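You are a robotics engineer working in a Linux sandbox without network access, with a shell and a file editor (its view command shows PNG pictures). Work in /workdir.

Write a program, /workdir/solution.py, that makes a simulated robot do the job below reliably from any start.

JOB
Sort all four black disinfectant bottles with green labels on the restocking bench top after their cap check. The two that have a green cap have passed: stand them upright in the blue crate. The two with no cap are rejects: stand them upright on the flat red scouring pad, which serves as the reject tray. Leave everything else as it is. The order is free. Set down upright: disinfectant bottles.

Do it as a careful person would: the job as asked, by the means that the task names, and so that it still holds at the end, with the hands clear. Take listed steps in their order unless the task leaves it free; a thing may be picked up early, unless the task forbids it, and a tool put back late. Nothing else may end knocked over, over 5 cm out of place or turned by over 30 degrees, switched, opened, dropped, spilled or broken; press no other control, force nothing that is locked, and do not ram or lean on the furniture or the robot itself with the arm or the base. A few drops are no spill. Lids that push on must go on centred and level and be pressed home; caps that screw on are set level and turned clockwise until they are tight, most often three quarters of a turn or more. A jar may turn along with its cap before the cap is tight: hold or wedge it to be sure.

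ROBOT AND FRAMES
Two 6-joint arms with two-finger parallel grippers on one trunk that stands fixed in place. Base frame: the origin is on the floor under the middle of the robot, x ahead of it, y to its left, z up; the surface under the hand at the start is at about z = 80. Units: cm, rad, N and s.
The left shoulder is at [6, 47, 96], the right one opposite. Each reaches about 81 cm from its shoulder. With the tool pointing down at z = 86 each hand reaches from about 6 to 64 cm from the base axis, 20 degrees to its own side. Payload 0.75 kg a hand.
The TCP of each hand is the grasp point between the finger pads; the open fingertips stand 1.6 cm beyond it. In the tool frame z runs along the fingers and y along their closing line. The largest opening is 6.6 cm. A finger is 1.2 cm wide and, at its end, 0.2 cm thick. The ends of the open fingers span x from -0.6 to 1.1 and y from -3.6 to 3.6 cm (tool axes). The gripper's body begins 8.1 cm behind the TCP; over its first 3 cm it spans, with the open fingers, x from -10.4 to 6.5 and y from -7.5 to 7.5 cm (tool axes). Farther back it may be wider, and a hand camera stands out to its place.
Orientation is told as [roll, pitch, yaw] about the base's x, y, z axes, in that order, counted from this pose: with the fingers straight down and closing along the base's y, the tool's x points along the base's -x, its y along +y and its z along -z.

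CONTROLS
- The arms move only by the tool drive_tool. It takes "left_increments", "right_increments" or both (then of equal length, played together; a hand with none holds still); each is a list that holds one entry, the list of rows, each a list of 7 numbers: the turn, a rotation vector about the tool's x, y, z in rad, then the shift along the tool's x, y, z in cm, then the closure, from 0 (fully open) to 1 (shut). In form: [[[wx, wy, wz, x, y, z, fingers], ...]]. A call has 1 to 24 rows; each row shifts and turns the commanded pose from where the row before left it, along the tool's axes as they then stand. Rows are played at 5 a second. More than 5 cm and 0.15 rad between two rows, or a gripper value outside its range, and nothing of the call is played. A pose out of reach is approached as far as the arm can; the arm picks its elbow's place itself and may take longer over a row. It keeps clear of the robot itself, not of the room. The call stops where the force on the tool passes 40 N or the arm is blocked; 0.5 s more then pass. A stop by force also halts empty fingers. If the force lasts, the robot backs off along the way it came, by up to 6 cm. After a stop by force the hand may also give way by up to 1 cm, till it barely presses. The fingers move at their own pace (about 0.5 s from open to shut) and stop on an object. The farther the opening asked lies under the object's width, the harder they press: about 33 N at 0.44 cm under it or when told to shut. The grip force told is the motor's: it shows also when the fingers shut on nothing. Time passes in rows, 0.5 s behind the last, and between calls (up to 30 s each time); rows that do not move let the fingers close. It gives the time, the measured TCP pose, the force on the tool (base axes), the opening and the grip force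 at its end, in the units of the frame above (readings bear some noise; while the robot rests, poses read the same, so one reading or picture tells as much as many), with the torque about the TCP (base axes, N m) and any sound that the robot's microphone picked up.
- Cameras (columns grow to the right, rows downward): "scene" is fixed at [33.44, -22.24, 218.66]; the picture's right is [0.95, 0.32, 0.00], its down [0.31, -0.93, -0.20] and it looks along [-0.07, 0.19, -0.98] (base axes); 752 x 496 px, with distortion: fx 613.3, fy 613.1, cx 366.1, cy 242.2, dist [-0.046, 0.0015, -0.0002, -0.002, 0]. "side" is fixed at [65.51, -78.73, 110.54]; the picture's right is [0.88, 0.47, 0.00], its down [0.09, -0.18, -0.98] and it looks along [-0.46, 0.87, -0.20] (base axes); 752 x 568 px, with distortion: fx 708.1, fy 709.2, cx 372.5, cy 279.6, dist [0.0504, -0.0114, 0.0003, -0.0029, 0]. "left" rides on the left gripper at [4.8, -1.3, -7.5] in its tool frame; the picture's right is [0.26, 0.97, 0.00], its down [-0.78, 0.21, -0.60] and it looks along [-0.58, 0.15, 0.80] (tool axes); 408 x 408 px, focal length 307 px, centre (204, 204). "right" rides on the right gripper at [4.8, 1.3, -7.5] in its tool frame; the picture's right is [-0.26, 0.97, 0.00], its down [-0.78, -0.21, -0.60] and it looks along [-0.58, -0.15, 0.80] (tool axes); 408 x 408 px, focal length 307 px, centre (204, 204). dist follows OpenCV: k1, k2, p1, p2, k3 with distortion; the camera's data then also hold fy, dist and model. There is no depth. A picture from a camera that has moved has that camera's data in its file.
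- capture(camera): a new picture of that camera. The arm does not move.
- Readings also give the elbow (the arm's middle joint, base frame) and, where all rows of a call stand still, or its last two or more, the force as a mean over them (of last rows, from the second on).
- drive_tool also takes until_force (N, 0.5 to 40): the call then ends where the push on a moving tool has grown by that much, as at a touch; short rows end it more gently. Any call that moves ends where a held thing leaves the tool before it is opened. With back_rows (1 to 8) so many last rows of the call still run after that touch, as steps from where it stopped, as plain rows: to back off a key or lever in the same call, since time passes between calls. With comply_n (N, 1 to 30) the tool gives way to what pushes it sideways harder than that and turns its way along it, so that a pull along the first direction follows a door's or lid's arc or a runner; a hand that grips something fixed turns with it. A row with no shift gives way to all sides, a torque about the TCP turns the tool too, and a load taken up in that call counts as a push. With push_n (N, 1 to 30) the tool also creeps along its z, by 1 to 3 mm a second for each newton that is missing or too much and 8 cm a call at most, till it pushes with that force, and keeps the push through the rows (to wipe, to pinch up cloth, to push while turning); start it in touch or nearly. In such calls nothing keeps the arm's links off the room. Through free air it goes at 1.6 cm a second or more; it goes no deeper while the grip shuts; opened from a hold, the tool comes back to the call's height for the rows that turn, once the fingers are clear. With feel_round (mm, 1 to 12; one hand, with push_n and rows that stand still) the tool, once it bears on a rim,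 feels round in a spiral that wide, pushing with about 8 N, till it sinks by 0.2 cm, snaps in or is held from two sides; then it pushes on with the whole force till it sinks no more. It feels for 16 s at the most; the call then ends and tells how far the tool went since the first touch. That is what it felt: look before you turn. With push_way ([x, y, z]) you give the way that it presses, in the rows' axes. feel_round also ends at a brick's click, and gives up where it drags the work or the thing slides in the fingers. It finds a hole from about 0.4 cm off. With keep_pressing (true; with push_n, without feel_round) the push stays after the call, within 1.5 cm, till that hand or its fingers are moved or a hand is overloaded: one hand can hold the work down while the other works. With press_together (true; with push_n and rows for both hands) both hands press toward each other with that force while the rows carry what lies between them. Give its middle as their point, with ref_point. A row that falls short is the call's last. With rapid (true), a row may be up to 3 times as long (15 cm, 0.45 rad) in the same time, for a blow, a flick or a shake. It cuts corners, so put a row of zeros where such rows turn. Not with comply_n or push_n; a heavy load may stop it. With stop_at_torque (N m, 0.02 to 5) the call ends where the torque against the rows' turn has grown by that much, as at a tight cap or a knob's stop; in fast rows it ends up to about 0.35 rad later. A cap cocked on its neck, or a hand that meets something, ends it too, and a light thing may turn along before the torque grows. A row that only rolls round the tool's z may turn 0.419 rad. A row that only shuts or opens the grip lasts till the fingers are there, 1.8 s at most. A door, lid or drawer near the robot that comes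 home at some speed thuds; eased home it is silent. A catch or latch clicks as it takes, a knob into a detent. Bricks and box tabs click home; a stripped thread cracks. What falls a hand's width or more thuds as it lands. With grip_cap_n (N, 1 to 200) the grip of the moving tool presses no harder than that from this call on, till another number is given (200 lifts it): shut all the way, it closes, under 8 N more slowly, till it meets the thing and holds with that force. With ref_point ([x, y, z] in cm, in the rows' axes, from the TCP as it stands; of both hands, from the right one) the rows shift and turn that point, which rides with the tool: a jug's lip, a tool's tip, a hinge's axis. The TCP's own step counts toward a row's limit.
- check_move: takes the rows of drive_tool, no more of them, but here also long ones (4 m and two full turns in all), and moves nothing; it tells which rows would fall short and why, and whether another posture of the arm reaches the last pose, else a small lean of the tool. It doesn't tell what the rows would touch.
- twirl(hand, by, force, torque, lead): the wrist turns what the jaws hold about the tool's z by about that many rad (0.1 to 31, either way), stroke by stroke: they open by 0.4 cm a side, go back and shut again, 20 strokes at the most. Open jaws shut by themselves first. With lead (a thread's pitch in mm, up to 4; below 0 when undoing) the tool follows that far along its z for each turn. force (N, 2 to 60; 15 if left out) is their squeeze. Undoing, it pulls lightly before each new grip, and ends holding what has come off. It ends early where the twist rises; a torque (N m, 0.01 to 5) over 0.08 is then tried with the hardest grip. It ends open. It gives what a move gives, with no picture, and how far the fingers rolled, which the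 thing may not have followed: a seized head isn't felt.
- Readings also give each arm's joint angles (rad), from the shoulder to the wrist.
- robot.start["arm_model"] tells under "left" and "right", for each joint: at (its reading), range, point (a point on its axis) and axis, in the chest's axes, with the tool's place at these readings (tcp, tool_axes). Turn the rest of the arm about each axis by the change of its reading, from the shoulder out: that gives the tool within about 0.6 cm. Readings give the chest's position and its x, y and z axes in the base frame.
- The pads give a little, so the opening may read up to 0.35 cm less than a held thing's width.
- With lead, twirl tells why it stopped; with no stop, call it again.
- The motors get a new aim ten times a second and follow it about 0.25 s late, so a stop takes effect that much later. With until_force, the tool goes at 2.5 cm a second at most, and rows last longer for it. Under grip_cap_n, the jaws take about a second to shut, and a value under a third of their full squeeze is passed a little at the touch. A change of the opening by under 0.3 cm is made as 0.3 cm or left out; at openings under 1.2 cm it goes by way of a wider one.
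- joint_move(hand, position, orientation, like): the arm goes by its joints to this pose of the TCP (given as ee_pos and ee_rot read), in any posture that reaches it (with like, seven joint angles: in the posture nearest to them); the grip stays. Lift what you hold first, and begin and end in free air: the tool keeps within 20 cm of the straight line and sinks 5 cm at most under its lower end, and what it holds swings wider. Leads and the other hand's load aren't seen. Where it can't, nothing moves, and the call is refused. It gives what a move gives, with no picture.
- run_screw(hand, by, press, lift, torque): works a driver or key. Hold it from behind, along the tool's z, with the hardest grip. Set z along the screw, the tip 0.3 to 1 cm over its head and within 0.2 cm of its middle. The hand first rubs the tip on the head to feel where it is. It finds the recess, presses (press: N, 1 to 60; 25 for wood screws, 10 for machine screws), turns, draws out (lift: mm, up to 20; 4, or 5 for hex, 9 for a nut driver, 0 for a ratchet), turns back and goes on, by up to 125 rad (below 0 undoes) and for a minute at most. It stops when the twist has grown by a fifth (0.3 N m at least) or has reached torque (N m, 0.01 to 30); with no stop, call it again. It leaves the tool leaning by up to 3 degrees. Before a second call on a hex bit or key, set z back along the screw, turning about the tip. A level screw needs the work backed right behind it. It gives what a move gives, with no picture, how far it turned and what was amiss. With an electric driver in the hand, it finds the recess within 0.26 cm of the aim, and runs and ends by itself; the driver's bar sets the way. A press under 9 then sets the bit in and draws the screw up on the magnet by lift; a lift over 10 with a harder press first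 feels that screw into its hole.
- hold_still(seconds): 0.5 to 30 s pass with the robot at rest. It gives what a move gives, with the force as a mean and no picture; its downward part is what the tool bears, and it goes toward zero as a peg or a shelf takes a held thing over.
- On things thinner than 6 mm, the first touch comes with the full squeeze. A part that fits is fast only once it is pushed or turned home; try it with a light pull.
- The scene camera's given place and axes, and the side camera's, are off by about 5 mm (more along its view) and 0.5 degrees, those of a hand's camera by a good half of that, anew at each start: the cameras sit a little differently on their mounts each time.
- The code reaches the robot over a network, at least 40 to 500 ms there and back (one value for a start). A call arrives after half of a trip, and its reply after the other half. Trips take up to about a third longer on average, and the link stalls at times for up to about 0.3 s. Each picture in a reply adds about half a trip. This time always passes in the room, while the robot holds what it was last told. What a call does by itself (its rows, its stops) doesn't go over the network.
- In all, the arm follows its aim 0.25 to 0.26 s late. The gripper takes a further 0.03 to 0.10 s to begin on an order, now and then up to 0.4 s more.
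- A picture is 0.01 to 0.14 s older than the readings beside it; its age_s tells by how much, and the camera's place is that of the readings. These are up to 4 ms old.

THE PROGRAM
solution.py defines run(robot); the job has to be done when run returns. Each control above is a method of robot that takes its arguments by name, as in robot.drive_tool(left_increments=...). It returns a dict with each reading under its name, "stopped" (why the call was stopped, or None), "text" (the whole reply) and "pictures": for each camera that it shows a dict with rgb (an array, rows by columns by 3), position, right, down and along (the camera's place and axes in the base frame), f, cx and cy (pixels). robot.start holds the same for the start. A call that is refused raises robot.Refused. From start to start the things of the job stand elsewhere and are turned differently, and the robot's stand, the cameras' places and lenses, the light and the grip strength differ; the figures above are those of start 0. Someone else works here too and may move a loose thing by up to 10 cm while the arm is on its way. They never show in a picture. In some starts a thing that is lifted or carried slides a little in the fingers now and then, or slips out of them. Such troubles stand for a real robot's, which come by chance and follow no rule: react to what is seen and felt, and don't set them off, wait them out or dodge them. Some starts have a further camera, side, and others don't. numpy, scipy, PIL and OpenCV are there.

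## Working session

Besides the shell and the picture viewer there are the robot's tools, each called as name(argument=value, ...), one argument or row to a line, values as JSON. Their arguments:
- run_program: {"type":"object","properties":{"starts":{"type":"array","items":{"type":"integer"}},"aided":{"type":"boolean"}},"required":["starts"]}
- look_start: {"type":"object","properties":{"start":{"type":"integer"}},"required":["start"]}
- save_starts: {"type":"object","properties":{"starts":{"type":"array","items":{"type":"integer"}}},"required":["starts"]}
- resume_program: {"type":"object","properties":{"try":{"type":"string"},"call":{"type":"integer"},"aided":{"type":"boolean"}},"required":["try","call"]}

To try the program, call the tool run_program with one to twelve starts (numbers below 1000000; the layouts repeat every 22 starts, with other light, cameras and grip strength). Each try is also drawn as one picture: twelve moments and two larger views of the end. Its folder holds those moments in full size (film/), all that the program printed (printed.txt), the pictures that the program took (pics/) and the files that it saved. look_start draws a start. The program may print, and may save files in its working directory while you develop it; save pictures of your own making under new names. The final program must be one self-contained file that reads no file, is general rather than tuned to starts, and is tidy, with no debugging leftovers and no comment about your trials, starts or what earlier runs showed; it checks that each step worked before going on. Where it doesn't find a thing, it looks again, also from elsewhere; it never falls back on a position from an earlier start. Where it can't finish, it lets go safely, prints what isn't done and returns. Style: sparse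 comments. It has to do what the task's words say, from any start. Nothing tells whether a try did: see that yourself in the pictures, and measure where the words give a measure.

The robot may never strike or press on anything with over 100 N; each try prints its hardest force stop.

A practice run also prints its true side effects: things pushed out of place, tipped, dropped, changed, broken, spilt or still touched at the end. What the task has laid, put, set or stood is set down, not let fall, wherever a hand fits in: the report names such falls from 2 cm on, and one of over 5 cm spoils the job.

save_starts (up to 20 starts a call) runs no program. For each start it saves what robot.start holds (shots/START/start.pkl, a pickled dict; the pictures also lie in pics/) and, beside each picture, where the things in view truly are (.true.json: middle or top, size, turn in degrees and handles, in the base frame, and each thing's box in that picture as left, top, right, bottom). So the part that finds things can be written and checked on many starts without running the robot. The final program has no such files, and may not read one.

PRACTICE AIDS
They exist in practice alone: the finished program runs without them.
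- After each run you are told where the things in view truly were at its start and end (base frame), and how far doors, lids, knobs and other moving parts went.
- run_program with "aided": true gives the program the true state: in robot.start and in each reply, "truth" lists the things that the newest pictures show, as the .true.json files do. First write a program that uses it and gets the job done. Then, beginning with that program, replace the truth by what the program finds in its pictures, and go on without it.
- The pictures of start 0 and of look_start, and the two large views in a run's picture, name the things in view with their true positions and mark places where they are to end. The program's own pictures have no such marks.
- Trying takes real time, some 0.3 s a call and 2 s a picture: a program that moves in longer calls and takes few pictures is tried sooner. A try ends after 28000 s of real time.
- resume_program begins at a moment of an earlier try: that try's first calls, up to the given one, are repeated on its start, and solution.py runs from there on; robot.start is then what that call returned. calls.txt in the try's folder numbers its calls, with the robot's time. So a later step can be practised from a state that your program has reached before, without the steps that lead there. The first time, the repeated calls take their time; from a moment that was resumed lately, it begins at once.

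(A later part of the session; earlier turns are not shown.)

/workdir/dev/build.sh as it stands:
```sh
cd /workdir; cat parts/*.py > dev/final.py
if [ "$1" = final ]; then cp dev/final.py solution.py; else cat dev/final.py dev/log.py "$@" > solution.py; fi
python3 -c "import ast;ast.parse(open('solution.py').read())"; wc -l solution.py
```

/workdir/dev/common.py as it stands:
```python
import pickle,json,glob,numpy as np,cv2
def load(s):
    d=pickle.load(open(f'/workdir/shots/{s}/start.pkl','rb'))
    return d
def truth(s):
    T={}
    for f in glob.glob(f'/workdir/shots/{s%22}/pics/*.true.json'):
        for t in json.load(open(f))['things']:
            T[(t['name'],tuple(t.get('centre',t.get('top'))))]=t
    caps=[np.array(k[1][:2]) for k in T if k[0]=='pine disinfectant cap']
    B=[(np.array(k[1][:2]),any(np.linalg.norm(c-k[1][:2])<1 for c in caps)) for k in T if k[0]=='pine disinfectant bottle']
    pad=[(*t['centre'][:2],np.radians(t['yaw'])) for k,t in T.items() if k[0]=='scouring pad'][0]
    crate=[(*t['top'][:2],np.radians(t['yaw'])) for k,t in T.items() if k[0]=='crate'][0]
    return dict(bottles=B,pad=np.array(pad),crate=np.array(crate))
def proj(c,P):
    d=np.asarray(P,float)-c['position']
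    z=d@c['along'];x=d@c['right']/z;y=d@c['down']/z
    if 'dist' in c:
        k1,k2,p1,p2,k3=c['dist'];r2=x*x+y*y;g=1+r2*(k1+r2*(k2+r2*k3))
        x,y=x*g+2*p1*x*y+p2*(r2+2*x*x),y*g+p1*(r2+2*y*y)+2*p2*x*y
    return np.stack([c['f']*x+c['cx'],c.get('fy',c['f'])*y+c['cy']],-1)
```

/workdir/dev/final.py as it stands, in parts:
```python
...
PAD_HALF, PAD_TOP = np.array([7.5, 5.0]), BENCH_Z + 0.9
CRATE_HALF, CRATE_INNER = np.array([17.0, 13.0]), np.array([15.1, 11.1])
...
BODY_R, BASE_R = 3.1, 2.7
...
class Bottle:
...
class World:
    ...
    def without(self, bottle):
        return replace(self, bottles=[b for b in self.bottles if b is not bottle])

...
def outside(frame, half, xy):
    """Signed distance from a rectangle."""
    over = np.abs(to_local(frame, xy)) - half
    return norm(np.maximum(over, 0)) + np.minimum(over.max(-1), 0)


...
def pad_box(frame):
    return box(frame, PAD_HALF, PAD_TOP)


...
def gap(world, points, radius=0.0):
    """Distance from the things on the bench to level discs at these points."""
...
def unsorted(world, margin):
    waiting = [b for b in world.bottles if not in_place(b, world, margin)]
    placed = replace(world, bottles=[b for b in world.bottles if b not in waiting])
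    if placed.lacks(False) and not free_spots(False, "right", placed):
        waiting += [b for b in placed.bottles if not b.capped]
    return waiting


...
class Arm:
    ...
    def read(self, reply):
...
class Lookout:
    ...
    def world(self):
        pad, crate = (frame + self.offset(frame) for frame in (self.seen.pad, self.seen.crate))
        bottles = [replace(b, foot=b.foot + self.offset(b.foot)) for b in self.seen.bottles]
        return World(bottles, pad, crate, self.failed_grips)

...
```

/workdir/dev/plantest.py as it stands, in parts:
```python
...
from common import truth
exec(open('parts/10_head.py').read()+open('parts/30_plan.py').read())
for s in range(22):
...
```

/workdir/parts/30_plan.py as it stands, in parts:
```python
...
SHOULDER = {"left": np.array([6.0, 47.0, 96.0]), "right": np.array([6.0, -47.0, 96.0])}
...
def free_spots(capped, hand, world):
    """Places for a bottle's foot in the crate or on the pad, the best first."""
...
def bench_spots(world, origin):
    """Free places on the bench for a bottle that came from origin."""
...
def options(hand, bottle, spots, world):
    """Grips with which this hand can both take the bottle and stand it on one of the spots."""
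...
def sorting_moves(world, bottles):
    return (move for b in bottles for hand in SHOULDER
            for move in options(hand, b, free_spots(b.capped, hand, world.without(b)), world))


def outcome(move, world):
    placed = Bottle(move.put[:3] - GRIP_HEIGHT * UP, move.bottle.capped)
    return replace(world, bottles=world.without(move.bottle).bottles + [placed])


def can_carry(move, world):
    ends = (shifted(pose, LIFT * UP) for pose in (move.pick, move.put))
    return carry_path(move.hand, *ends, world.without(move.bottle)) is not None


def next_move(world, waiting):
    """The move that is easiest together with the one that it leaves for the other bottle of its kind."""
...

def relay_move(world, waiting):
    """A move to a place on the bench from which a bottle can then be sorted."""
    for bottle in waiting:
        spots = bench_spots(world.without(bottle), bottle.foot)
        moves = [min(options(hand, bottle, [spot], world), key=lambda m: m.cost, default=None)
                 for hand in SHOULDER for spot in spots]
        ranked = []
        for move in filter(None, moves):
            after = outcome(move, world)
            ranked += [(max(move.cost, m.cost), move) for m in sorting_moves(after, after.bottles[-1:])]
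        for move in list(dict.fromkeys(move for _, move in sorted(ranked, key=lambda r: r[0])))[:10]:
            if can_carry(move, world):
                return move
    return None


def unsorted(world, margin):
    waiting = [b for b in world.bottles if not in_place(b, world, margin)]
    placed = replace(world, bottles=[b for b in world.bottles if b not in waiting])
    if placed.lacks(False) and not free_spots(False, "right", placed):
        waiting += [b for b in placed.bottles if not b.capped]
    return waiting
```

run_program(
  starts=[144,130,133],
)

```text
start 144: the program ran to its end; ended at 366 s after 214 calls; force stops 0; side effects: none; picture: runs/031_start144/film.png
truly, at the start (base frame, cm): pine disinfectant bottle middle [36.9, 33.4, 89.3], turned -143.0 degrees; crate top [60.2, 19.1, 81.2], turned -92.0 degrees; pine disinfectant bottle middle [37.3, 9.6, 89.3], turned -64.0 degrees; pine disinfectant bottle middle [39.4, -6.0, 89.3], turned -65.0 degrees; scouring pad middle [61.6, -7.4, 80.5], turned 157.0 degrees; pine disinfectant bottle middle [44.0, -21.6, 89.3], turned 84.0 degrees; pine disinfectant cap middle [37.3, 9.6, 97.9], turned -64.0 degrees; pine disinfectant cap middle [36.9, 33.4, 97.9], turned -143.0 degrees; plastic crate middle [60.2, 19.1, 86.0], turned -92.0 degrees
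truly, at the end (base frame, cm): pine disinfectant bottle middle [56.0, 24.5, 90.5], turned -143.0 degrees; crate top [60.2, 19.1, 81.2], turned -92.0 degrees; pine disinfectant bottle middle [60.5, 9.8, 90.5], turned -48.0 degrees; pine disinfectant bottle middle [58.1, -6.4, 90.0], turned -73.0 degrees; scouring pad middle [61.6, -7.4, 80.4], turned 157.0 degrees; pine disinfectant bottle middle [64.9, -10.2, 90.0], turned 81.0 degrees; bathroom cleaner cap middle [60.0, -60.0, 104.0], turned -95.0 degrees; pine disinfectant cap middle [56.0, 24.5, 99.1], turned -143.0 degrees; bathroom cleaner bottle middle [60.0, -60.0, 92.1], turned -95.0 degrees
truly, parts that move: kitchen scale tare button slides from 0 (shut) to 2 (open) mm: -0 at the start, -0 to -0 on the way, -0 at the end; floor soap pump slides from 0 (shut) to 30 (open) mm: -0 at the start, -0 to -0 on the way, -0 at the end; print key slides from 0 (shut) to 4 (open) mm: -0 at the start, -0 to -0 on the way, -0 at the end
Looking again: the two cameras disagree on the bottle's place
The capped bottles stand in the crate and the open ones on the pad.

start 130: the program ran to its end; ended at 247 s after 182 calls; force stops 0; side effects: none; picture: runs/031_start130/film.png
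truly, at the start (base frame, cm): pine disinfectant bottle middle [33.6, 28.1, 89.3], turned -155.0 degrees; crate top [56.0, 17.9, 81.2], turned -90.0 degrees; pine disinfectant bottle middle [36.5, -10.9, 89.3], turned -174.0 degrees; pine disinfectant bottle middle [46.6, -16.9, 89.3], turned 76.0 degrees; scouring pad middle [63.4, -10.0, 80.5], turned -106.0 degrees; pine disinfectant bottle middle [41.1, -27.5, 89.3], turned 161.0 degrees; pine disinfectant cap middle [36.5, -10.9, 97.9], turned -174.0 degrees; pine disinfectant cap middle [33.6, 28.1, 97.9], turned -155.0 degrees; plastic crate middle [56.0, 17.9, 86.0], turned -90.0 degrees
truly, at the end (base frame, cm): pine disinfectant bottle middle [51.8, 23.0, 90.5], turned -149.0 degrees; crate top [56.0, 17.9, 81.2], turned -90.0 degrees; pine disinfectant bottle middle [56.3, 12.0, 90.5], turned -147.0 degrees; pine disinfectant bottle middle [46.6, -16.9, 89.3], turned 76.0 degrees; scouring pad middle [63.4, -10.0, 80.5], turned -106.0 degrees; pine disinfectant bottle middle [63.2, -13.1, 90.2], turned 169.0 degrees; bathroom cleaner cap middle [55.0, -60.0, 104.0], turned -95.0 degrees; pine disinfectant cap middle [51.8, 23.0, 99.1], turned -149.0 degrees; bathroom cleaner bottle middle [55.0, -60.0, 92.1], turned -95.0 degrees; toilet cleaner cap middle [56.4, -72.2, 101.1], turned -85.0 degrees
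truly, parts that move: kitchen scale tare button slides from 0 (shut) to 2 (open) mm: -0 at the start, -0 to -0 on the way, -0 at the end; print key slides from 0 (shut) to 4 (open) mm: -0 at the start, -0 to -0 on the way, -0 at the end; clear key slides from 0 (shut) to 4 (open) mm: -0 at the start, -0 to -0 on the way, -0 at the end; floor soap pump slides from 0 (shut) to 30 (open) mm: -0 at the start, -0 to -0 on the way, -0 at the end
Looking again: the two cameras disagree on the bottle's place
Not done: the open bottle at [ 47.1 -17. ] is not on the pad.

start 133: the program ran to its end; ended at 268 s after 200 calls; force stops 0; side effects: none; picture: runs/031_start133/film.png
truly, at the start (base frame, cm): pine disinfectant bottle middle [36.1, 17.2, 89.3], turned 158.0 degrees; crate top [56.0, 24.5, 81.2], turned -90.0 degrees; pine disinfectant bottle middle [31.3, 7.8, 89.3], turned 23.0 degrees; pine disinfectant bottle middle [42.5, 0.0, 89.3], turned 77.0 degrees; scouring pad middle [50.6, -22.2, 80.5], turned -115.0 degrees; pine disinfectant bottle middle [34.9, -14.0, 89.3], turned 48.0 degrees; pine disinfectant cap middle [36.1, 17.2, 97.9], turned 158.0 degrees; pine disinfectant cap middle [31.3, 7.8, 97.9], turned 23.0 degrees; plastic crate middle [56.0, 24.5, 86.0], turned -90.0 degrees; measuring jug middle [77.5, 7.4, 87.2], turned 90.0 degrees
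truly, at the end (base frame, cm): pine disinfectant bottle middle [56.0, 29.8, 90.5], turned -177.0 degrees; crate top [56.0, 24.5, 81.2], turned -90.0 degrees; pine disinfectant bottle middle [56.0, 15.0, 90.5], turned 47.0 degrees; pine disinfectant bottle middle [52.3, -19.4, 90.0], turned 59.0 degrees; scouring pad middle [50.6, -22.2, 80.4], turned -115.0 degrees; pine disinfectant bottle middle [48.3, -25.6, 90.0], turned 27.0 degrees; bathroom cleaner cap middle [55.0, -65.0, 104.0], turned -95.0 degrees; pine disinfectant cap middle [56.0, 29.8, 99.1], turned -177.0 degrees; bathroom cleaner bottle middle [55.0, -65.0, 92.1], turned -95.0 degrees
truly, parts that move: kitchen scale tare button slides from 0 (shut) to 2 (open) mm: -0 at the start, -0 to -0 on the way, -0 at the end; print key slides from 0 (shut) to 4 (open) mm: -0 at the start, -0 to -0 on the way, -0 at the end; floor soap pump slides from 0 (shut) to 30 (open) mm: -0 at the start, -0 to -0 on the way, -0 at the end
Looking again: the two cameras disagree on the bottle's place
The capped bottles stand in the crate and the open ones on the pad.
```

```bash
cd /workdir && grep -v '^  sight\|^  carried\|^survey' runs/031_start130/trace.txt | cut -c1-170; echo; grep  '^move\|^MODE\|RELAY\|tie\|!!' runs/031_start144/trace.txt | cut -c1-150;  grep  '^move\|^MODE\|RELAY\|tie\|!!' runs/031_start133/trace.txt | cut -c1-150
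```

```text
MODE 1
STALE 0 C[32.7 29.2 80. ] C[ 35.7 -10.1  80. ] o[ 38.7 -24.   80. ] o[ 44.2 -13.2  80. ] pad[62.95 -9.1   1.29] crate[55.74 18.42  1.56]
move right [ 38.74 -23.97  97.7    0.     1.05] [64.83 -5.79 98.6   0.    1.05]
  glance C[32.7 29.2 80. ] C[ 35.7 -10.1  80. ] o[ 44.2 -13.2  80. ] o[ 46.2 -16.2  80. ] pad[62.95 -9.1   1.29] crate[55.74 18.42  1.56]
  tie [ 40.74 -26.95  80.  ] [ 1.18 -0.71]
STALE 1 C[32.7 29.2 80. ] C[ 36.1 -10.3  80. ] o[ 40.7 -27.   80. ] o[ 46.2 -16.2  80. ] pad[ 58.95 -14.11   1.59] crate[55.71 18.43  1.56]
move right [ 41.86 -27.62  97.7    0.     0.7 ] [ 60.72 -10.96  98.6    0.     0.7 ]
  glance C[32.7 29.2 80. ] C[ 36.1 -10.3  80. ] o[ 46.2 -16.2  80. ] pad[62.95 -9.09  1.3 ] crate[55.71 18.43  1.56]
  tie [ 40.74 -26.95  80.  ] [ 0.87 -0.95]
  glance C[32.7 29.2 80. ] C[ 36.1 -10.3  80. ] o[ 46.2 -16.2  80. ] pad[62.95 -9.09  1.3 ] crate[55.71 18.43  1.56]
  glance C[32.7 29.2 80. ] C[ 36.1 -10.3  80. ] o[ 46.2 -16.2  80. ] pad[62.95 -9.09  1.3 ] crate[55.71 18.43  1.56]
  down [ 0.15  0.05 -0.33] F [17.4 10.1 10.3]
  tie [ 61.27 -12.11  80.9 ] [ 0.8  -1.26]
STALE 2 C[32.4 29.5 80. ] C[ 36.1 -10.3  80. ] o[ 46.2 -16.2  80. ] o[ 61.3 -12.1  80.9] pad[62.95 -9.07  1.3 ] crate[55.71 18.42  1.56]
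move left [33.07 28.68 97.7   0.    0.26] [51.95 23.03 98.9   0.    0.26]
  glance C[ 36.1 -10.3  80. ] o[ 46.2 -16.2  80. ] o[ 61.3 -12.1  80.9] pad[62.95 -9.07  1.3 ] crate[55.71 18.42  1.56]
  tie [32.4  29.47 80.  ] [ 1.15 -1.29]
  glance C[ 36.1 -10.3  80. ] o[ 46.2 -16.2  80. ] o[ 61.3 -12.1  80.9] pad[62.95 -9.07  1.3 ] crate[55.71 18.42  1.56]
  glance C[ 36.1 -10.3  80. ] o[ 46.2 -16.2  80. ] o[ 61.3 -12.1  80.9] pad[62.95 -9.07  1.3 ] crate[55.71 18.42  1.56]
  down [-0.07 -0.03  0.13] F [ 18.9 -11.2   6.8]
  tie [51.15 23.98 81.2 ] [ 0.68 -0.86]
STALE 3 C[51.1 24.  81.2] C[ 36.1 -10.3  80. ] o[ 46.2 -16.2  80. ] o[ 61.3 -12.1  80.9] pad[62.95 -9.07  1.3 ] crate[55.76 18.41  1.56]
move left [ 37.02 -11.31  97.7    0.     0.79] [56.45 11.94 98.9   0.    0.79]
  glance C[51.1 24.  81.2] o[ 46.2 -16.2  80. ] o[ 61.3 -12.1  80.9] pad[62.95 -9.07  1.3 ] crate[55.76 18.41  1.56]
  tie [ 36.06 -10.33  80.  ] [ 0.62 -0.12]
  glance C[51.1 24.  81.2] o[ 46.2 -16.2  80. ] o[ 61.3 -12.1  80.9] pad[62.95 -9.07  1.3 ] crate[55.76 18.41  1.56]
  glance C[51.1 24.  81.2] o[ 46.2 -16.2  80. ] o[ 61.3 -12.1  80.9] pad[62.95 -9.07  1.3 ] crate[55.76 18.41  1.56]
  down [ 0.22 -0.12 -0.05] F [ 7.5 -5.6 10. ]
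  tie [55.89 12.93 81.2 ] [ 0.71 -0.68]
STALE 4 C[55.9 12.9 81.2] C[51.2 23.9 81.2] o[ 46.2 -16.3  80. ] o[ 61.3 -12.1  80.9] pad[62.95 -9.07  1.3 ] crate[55.7  18.41  1.56]
RELAY
STALE 5 C[55.9 12.9 81.2] C[51.1 23.9 81.2] o[ 46.2 -16.3  80. ] o[ 61.3 -12.1  80.9] pad[62.94 -9.07  1.29] crate[57.79 12.39  1.71]
move right [ 62.06 -13.23  98.6    0.     0.79] [ 63.57 -13.93  98.6    0.     0.79]
  glance C[55.9 12.9 81.2] C[51.1 23.9 81.2] o[ 46.2 -16.3  80. ] pad[62.94 -9.07  1.29] crate[55.82 18.36  1.56]
  tie [ 61.27 -12.12  80.9 ] [ 0.88 -1.26]
  glance C[55.9 12.9 81.2] C[51.1 23.9 81.2] o[ 46.2 -16.3  80. ] pad[62.94 -9.07  1.29] crate[55.82 18.36  1.56]
  glance C[55.9 12.9 81.2] C[51.1 23.9 81.2] o[ 46.2 -16.3  80. ] pad[62.94 -9.07  1.29] crate[55.82 18.36  1.56]
  down [ 0.11  0.14 -0.05] F [8.5 4.3 7.2]
  tie [ 62.84 -12.34  80.9 ] [ 0.87 -1.32]
STALE 6 C[55.9 12.9 81.2] C[51.2 23.9 81.2] o[ 62.8 -12.3  80.9] o[ 46.2 -16.2  80. ] pad[62.95 -9.07  1.29] crate[55.67 18.42  1.57]
STALE 7 C[55.9 12.9 81.2] C[51.2 23.9 81.2] o[ 62.8 -12.3  80.9] o[ 46.2 -16.3  80. ] pad[62.95 -9.07  1.3 ] crate[55.7  18.44  1.56]

MODE 1
move right [38.63 -3.18 97.7   0.    1.05] [66.27 -8.33 98.6   0.    1.05]
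  tie [40.4  -6.53 80.  ] [-0.24  0.15]
move right [40.18 -6.39 97.7   0.    0.79] [ 62.06 -12.05  98.6    0.     0.79]
  tie [40.4  -6.53 80.  ] [-0.36 -0.11]
  tie [59.28 -6.7  80.9 ] [-0.65 -0.41]
move right [ 44.75 -22.07  97.7    0.7    1.22] [ 65.05 -10.74  98.6    0.7    1.22]
  tie [ 45.14 -21.94  80.  ] [-0.28 -0.06]
  tie [ 65.91 -10.28  80.9 ] [-0.35 -0.47]
move left [37.8  32.3  97.7   0.    0.35] [56.76 23.39 98.9   0.    0.35]
  tie [38.11 32.43 80.  ] [-1.16  0.57]
  tie [56.91 23.71 81.2 ] [-0.93  0.5 ]
RELAY
move left [37.78  9.25 97.7   0.    0.26] [37.78  9.25 97.7   0.    0.26]
  tie [38.44  9.03 80.  ] [-1.34 -0.19]
  tie [38.51  8.88 80.  ] [-1.41 -0.16]
move left [37.27  8.78 97.7   0.    0.79] [58.95  6.04 98.9   0.    0.79]
  tie [38.51  8.88 80.  ] [-1.4  0.1]
  tie [61.3   9.05 81.2 ] [-0.8   0.43]
MODE 1
move right [ 32.3  -11.2   97.7    0.     0.26] [ 52.75 -19.53  98.6    0.     0.26]
  tie [ 34.31 -14.2   80.  ] [1.25 0.15]
move right [ 35.48 -14.06  97.7    0.     0.26] [ 48.81 -23.85  98.6    0.     0.26]
  tie [ 34.31 -14.2   80.  ] [0.91 0.28]
  tie [ 48.18 -26.15  80.9 ] [0.35 0.65]
move right [42.95  0.02 97.7   0.    0.44] [ 53.27 -19.    98.6    0.     0.44]
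  tie [42.13 -0.27 80.  ] [0.63 0.68]
  tie [ 52.14 -19.99  80.9 ] [0.35 0.86]
move left [36.23 17.64 97.7   0.    0.26] [56.18 30.29 98.9   0.    0.26]
  tie [35.59 17.14 80.  ] [0.58 0.03]
  tie [55.46 30.42 81.2 ] [ 0.65 -0.63]
RELAY
move left [31.55  7.76 97.7   0.    0.26] [31.55  7.76 97.7   0.    0.26]
  tie [30.84  7.56 80.  ] [0.6  0.14]
  tie [30.57  7.43 80.  ] [0.66 0.18]
move left [31.22  7.6  97.7   0.    0.52] [54.85 11.84 98.9   0.    0.52]
  tie [30.57  7.43 80.  ] [0.57 0.22]
  tie [55.55 15.39 81.2 ] [ 0.44 -0.5 ]
```

```bash
cd /workdir && cat > dev/e1.py <<'EOF'
import sys;sys.path.insert(0,'dev')
s=open('parts/30_plan.py').read()
a=s.index('def relay_move');b=s.index('def unsorted')
s=s[:a]+'''def relay_move(world, waiting):
    """A move that sorts nothing itself, but after which one of the waiting bottles can be sorted."""
    def sequel(move):
        after = outcome(move, world)
        return after, [after.bottles[-1] if b is move.bottle else b for b in waiting]

    for bottle in sorted((b for b in world.bottles if waiting and not b.lies), key=lambda b: b in waiting):
        rest, ranked = world.without(bottle), []
        for hand in SHOULDER:
            spots = bench_spots(rest, bottle.foot) if bottle in waiting else free_spots(bottle.capped, hand, rest)
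            moves = [min(options(hand, bottle, [spot], world), key=lambda m: m.cost, default=None) for spot in spots]
            ranked += [(max(move.cost, then.cost), move)
                       for move in filter(None, moves) for then in sorting_moves(*sequel(move))]
        for move in list(dict.fromkeys(move for _, move in sorted(ranked, key=lambda r: r[0])))[:6]:
            if can_carry(move, world) and next_move(*sequel(move)):
                return move
    return None


'''+s[b:]
open('parts/30_plan.py','w').write(s)
EOF
python3 dev/e1.py; cat dev/plantest.py
```

```text
import sys,time;sys.path.insert(0,'dev')
from common import truth
exec(open('parts/10_head.py').read()+open('parts/30_plan.py').read())
for s in range(22):
    T=truth(s);w=World([Bottle(np.r_[xy,80.],c) for xy,c in T['bottles']],T['pad'],T['crate'])
    t=time.time();out=[]
    for k in range(6):
        todo=unsorted(w,2.7)
        if not todo:break
        m=next_move(w,todo)
        if m is None: out.append('STUCK');break
        p=carry_path(m.hand,shifted(m.pick,LIFT*UP),shifted(m.put,LIFT*UP),w.without(m.bottle))
        out.append(f"{m.hand[0]}{'C' if m.bottle.capped else 'o'} {np.degrees(m.pick[3:]).round()} n{len(p)} z{max(q[2] for q in p):.0f} c{room(m.hand,densify(p),w.without(m.bottle),True).min():.1f}")
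        m.bottle.foot=m.put[:3]-GRIP_HEIGHT*UP
    print(s,' | '.join(out),round(time.time()-t,1))
```

```bash
cd /workdir && cat > dev/stress.py <<'EOF'
import sys,time;sys.path.insert(0,'dev')
from common import truth
from multiprocessing import Pool
exec(''.join(open(f'parts/{n}.py').read() for n in('10_head','20_see','30_plan')))
np.set_printoptions(precision=1,suppress=True);cv2.setNumThreads(1)
def solve(w):
    out=[]
    for k in range(8):
        todo=unsorted(w,2.7)
        if not todo: return True,out,w
        m=next_move(w,todo);tag='m'
        if m is None: m=relay_move(w,todo);tag='RELAY'
        if m is None: return False,out,w
        out.append(tag+m.hand[0]+str(int(np.degrees(m.pick[4]))));w=outcome(m,w)
    return False,out,w
def make(k):
    rg=np.random.default_rng(k);T=truth(k%22)
    while True:
        w=World([Bottle(np.r_[xy,80.],c) for xy,c in T['bottles']],T['pad'].copy(),T['crate'].copy())
        i=[0,1,2,3,4,4][rg.integers(6)];a=rg.uniform(0,6.3);d=rg.uniform(4,10)*np.r_[np.cos(a),np.sin(a),0]
        if i<4: w.bottles[i].foot+=d
        else: w.pad+=d
        if all(gap(w.without(b),b.foot,BODY_R)>1 and outside(w.pad,PAD_HALF,b.foot)>3.5 and outside(w.crate,CRATE_HALF,b.foot)>3 and b.foot[0]>26 for b in w.bottles) and outside(w.crate,CRATE_HALF,pad_box(w.pad)).min()>.5: return w,i,d
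def one(k):
    w,i,d=make(k);t=time.time();ok,out,e=solve(w)
    return k,ok,i,d,out,round(time.time()-t),[(b.capped,b.foot[:2]) for b in unsorted(e,2.7)],e.pad
if __name__=='__main__':
    w=World([Bottle(np.array(f),c) for f,c in [([56.3,12,81.2],True),([51.8,23,81.2],True),([46.6,-16.9,80],False),([63.2,-13.1,80.9],False)]],np.array([63.4,-10,1.29]),np.array([56,17.9,1.57]))
    print(solve(w)[:2])
    R=Pool(2).map(one,range(int(sys.argv[1])),1)
    for r in R:
        if not r[1] or any('RELAY' in o for o in r[4]): print(*r)
    print(sum(r[1] for r in R),len(R))
EOF
time python3 dev/stress.py 110
```

```text
(True, ['mr80'])
47 False 4 [7.8 6.  0. ] ['mr75', 'ml14', 'ml14'] 4 [(False, array([ 31.6, -24.9]))] [71.2 -1.3 -2.9]
91 False 4 [ 7.6 -4.6  0. ] ['mr55', 'ml14', 'ml14'] 5 [(False, array([ 31.6, -24.9]))] [ 71.  -11.9  -2.9]
108 110
real	2m29.397s
user	4m50.891s
sys	0m1.827s
```

```bash
cd /workdir && cat > dev/t12.py <<'EOF'
import sys;sys.path.insert(0,'dev')
from stress import *
for p in ([63.7,-13.6,80.9],[62.1,-13.3,80.9]):
    w=World([Bottle(np.array(f),c) for f,c in [([56.6,12.2,81.2],True),([51.9,23,81.2],True),([47.1,-17,80],False),(p,False)]],np.array([63.8,-10.35,1.29]),np.array([56.4,17.7,1.57]))
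    t=time.time();print(solve(w)[:2],[b.foot for b in solve(w)[2].bottles],time.time()-t, free_spots(False,'right',w))
EOF
python3 dev/t12.py; grep -n "STALE [567]" -B1 runs/031_start130/trace.txt | grep survey | cut -c90-220
```

```text
(True, ['mr80']) [array([56.6, 12.2, 81.2]), array([51.9, 23. , 81.2]), array([ 63.7, -13.6,  80.9]), array([63.8, -6.3, 80.9])] 0.13984298706054688 [array([66.3, -6.8, 80.9]), array([63.8, -6.3, 80.9])]
(True, ['RELAYr55', 'mr40']) [array([56.6, 12.2, 81.2]), array([51.9, 23. , 81.2]), array([64. , -6.5, 80.9]), array([ 61.8, -13.7,  80.9])] 1.7476685047149658 [array([66. , -6.9, 80.9]), array([63.7, -6.1, 80.9])]
ad[62.94 -9.07  1.29] crate[55.79 18.39  1.56] local [array([-3.43,  0.74])]
ad[62.95 -9.07  1.29] crate[55.67 18.42  1.57] local [array([-3.23, -0.82])]
ad[62.95 -9.07  1.3 ] crate[55.7  18.44  1.56] local [array([-3.22, -0.81])]
```

```bash
cd /workdir && sh dev/build.sh
```

```text
1380 solution.py
```

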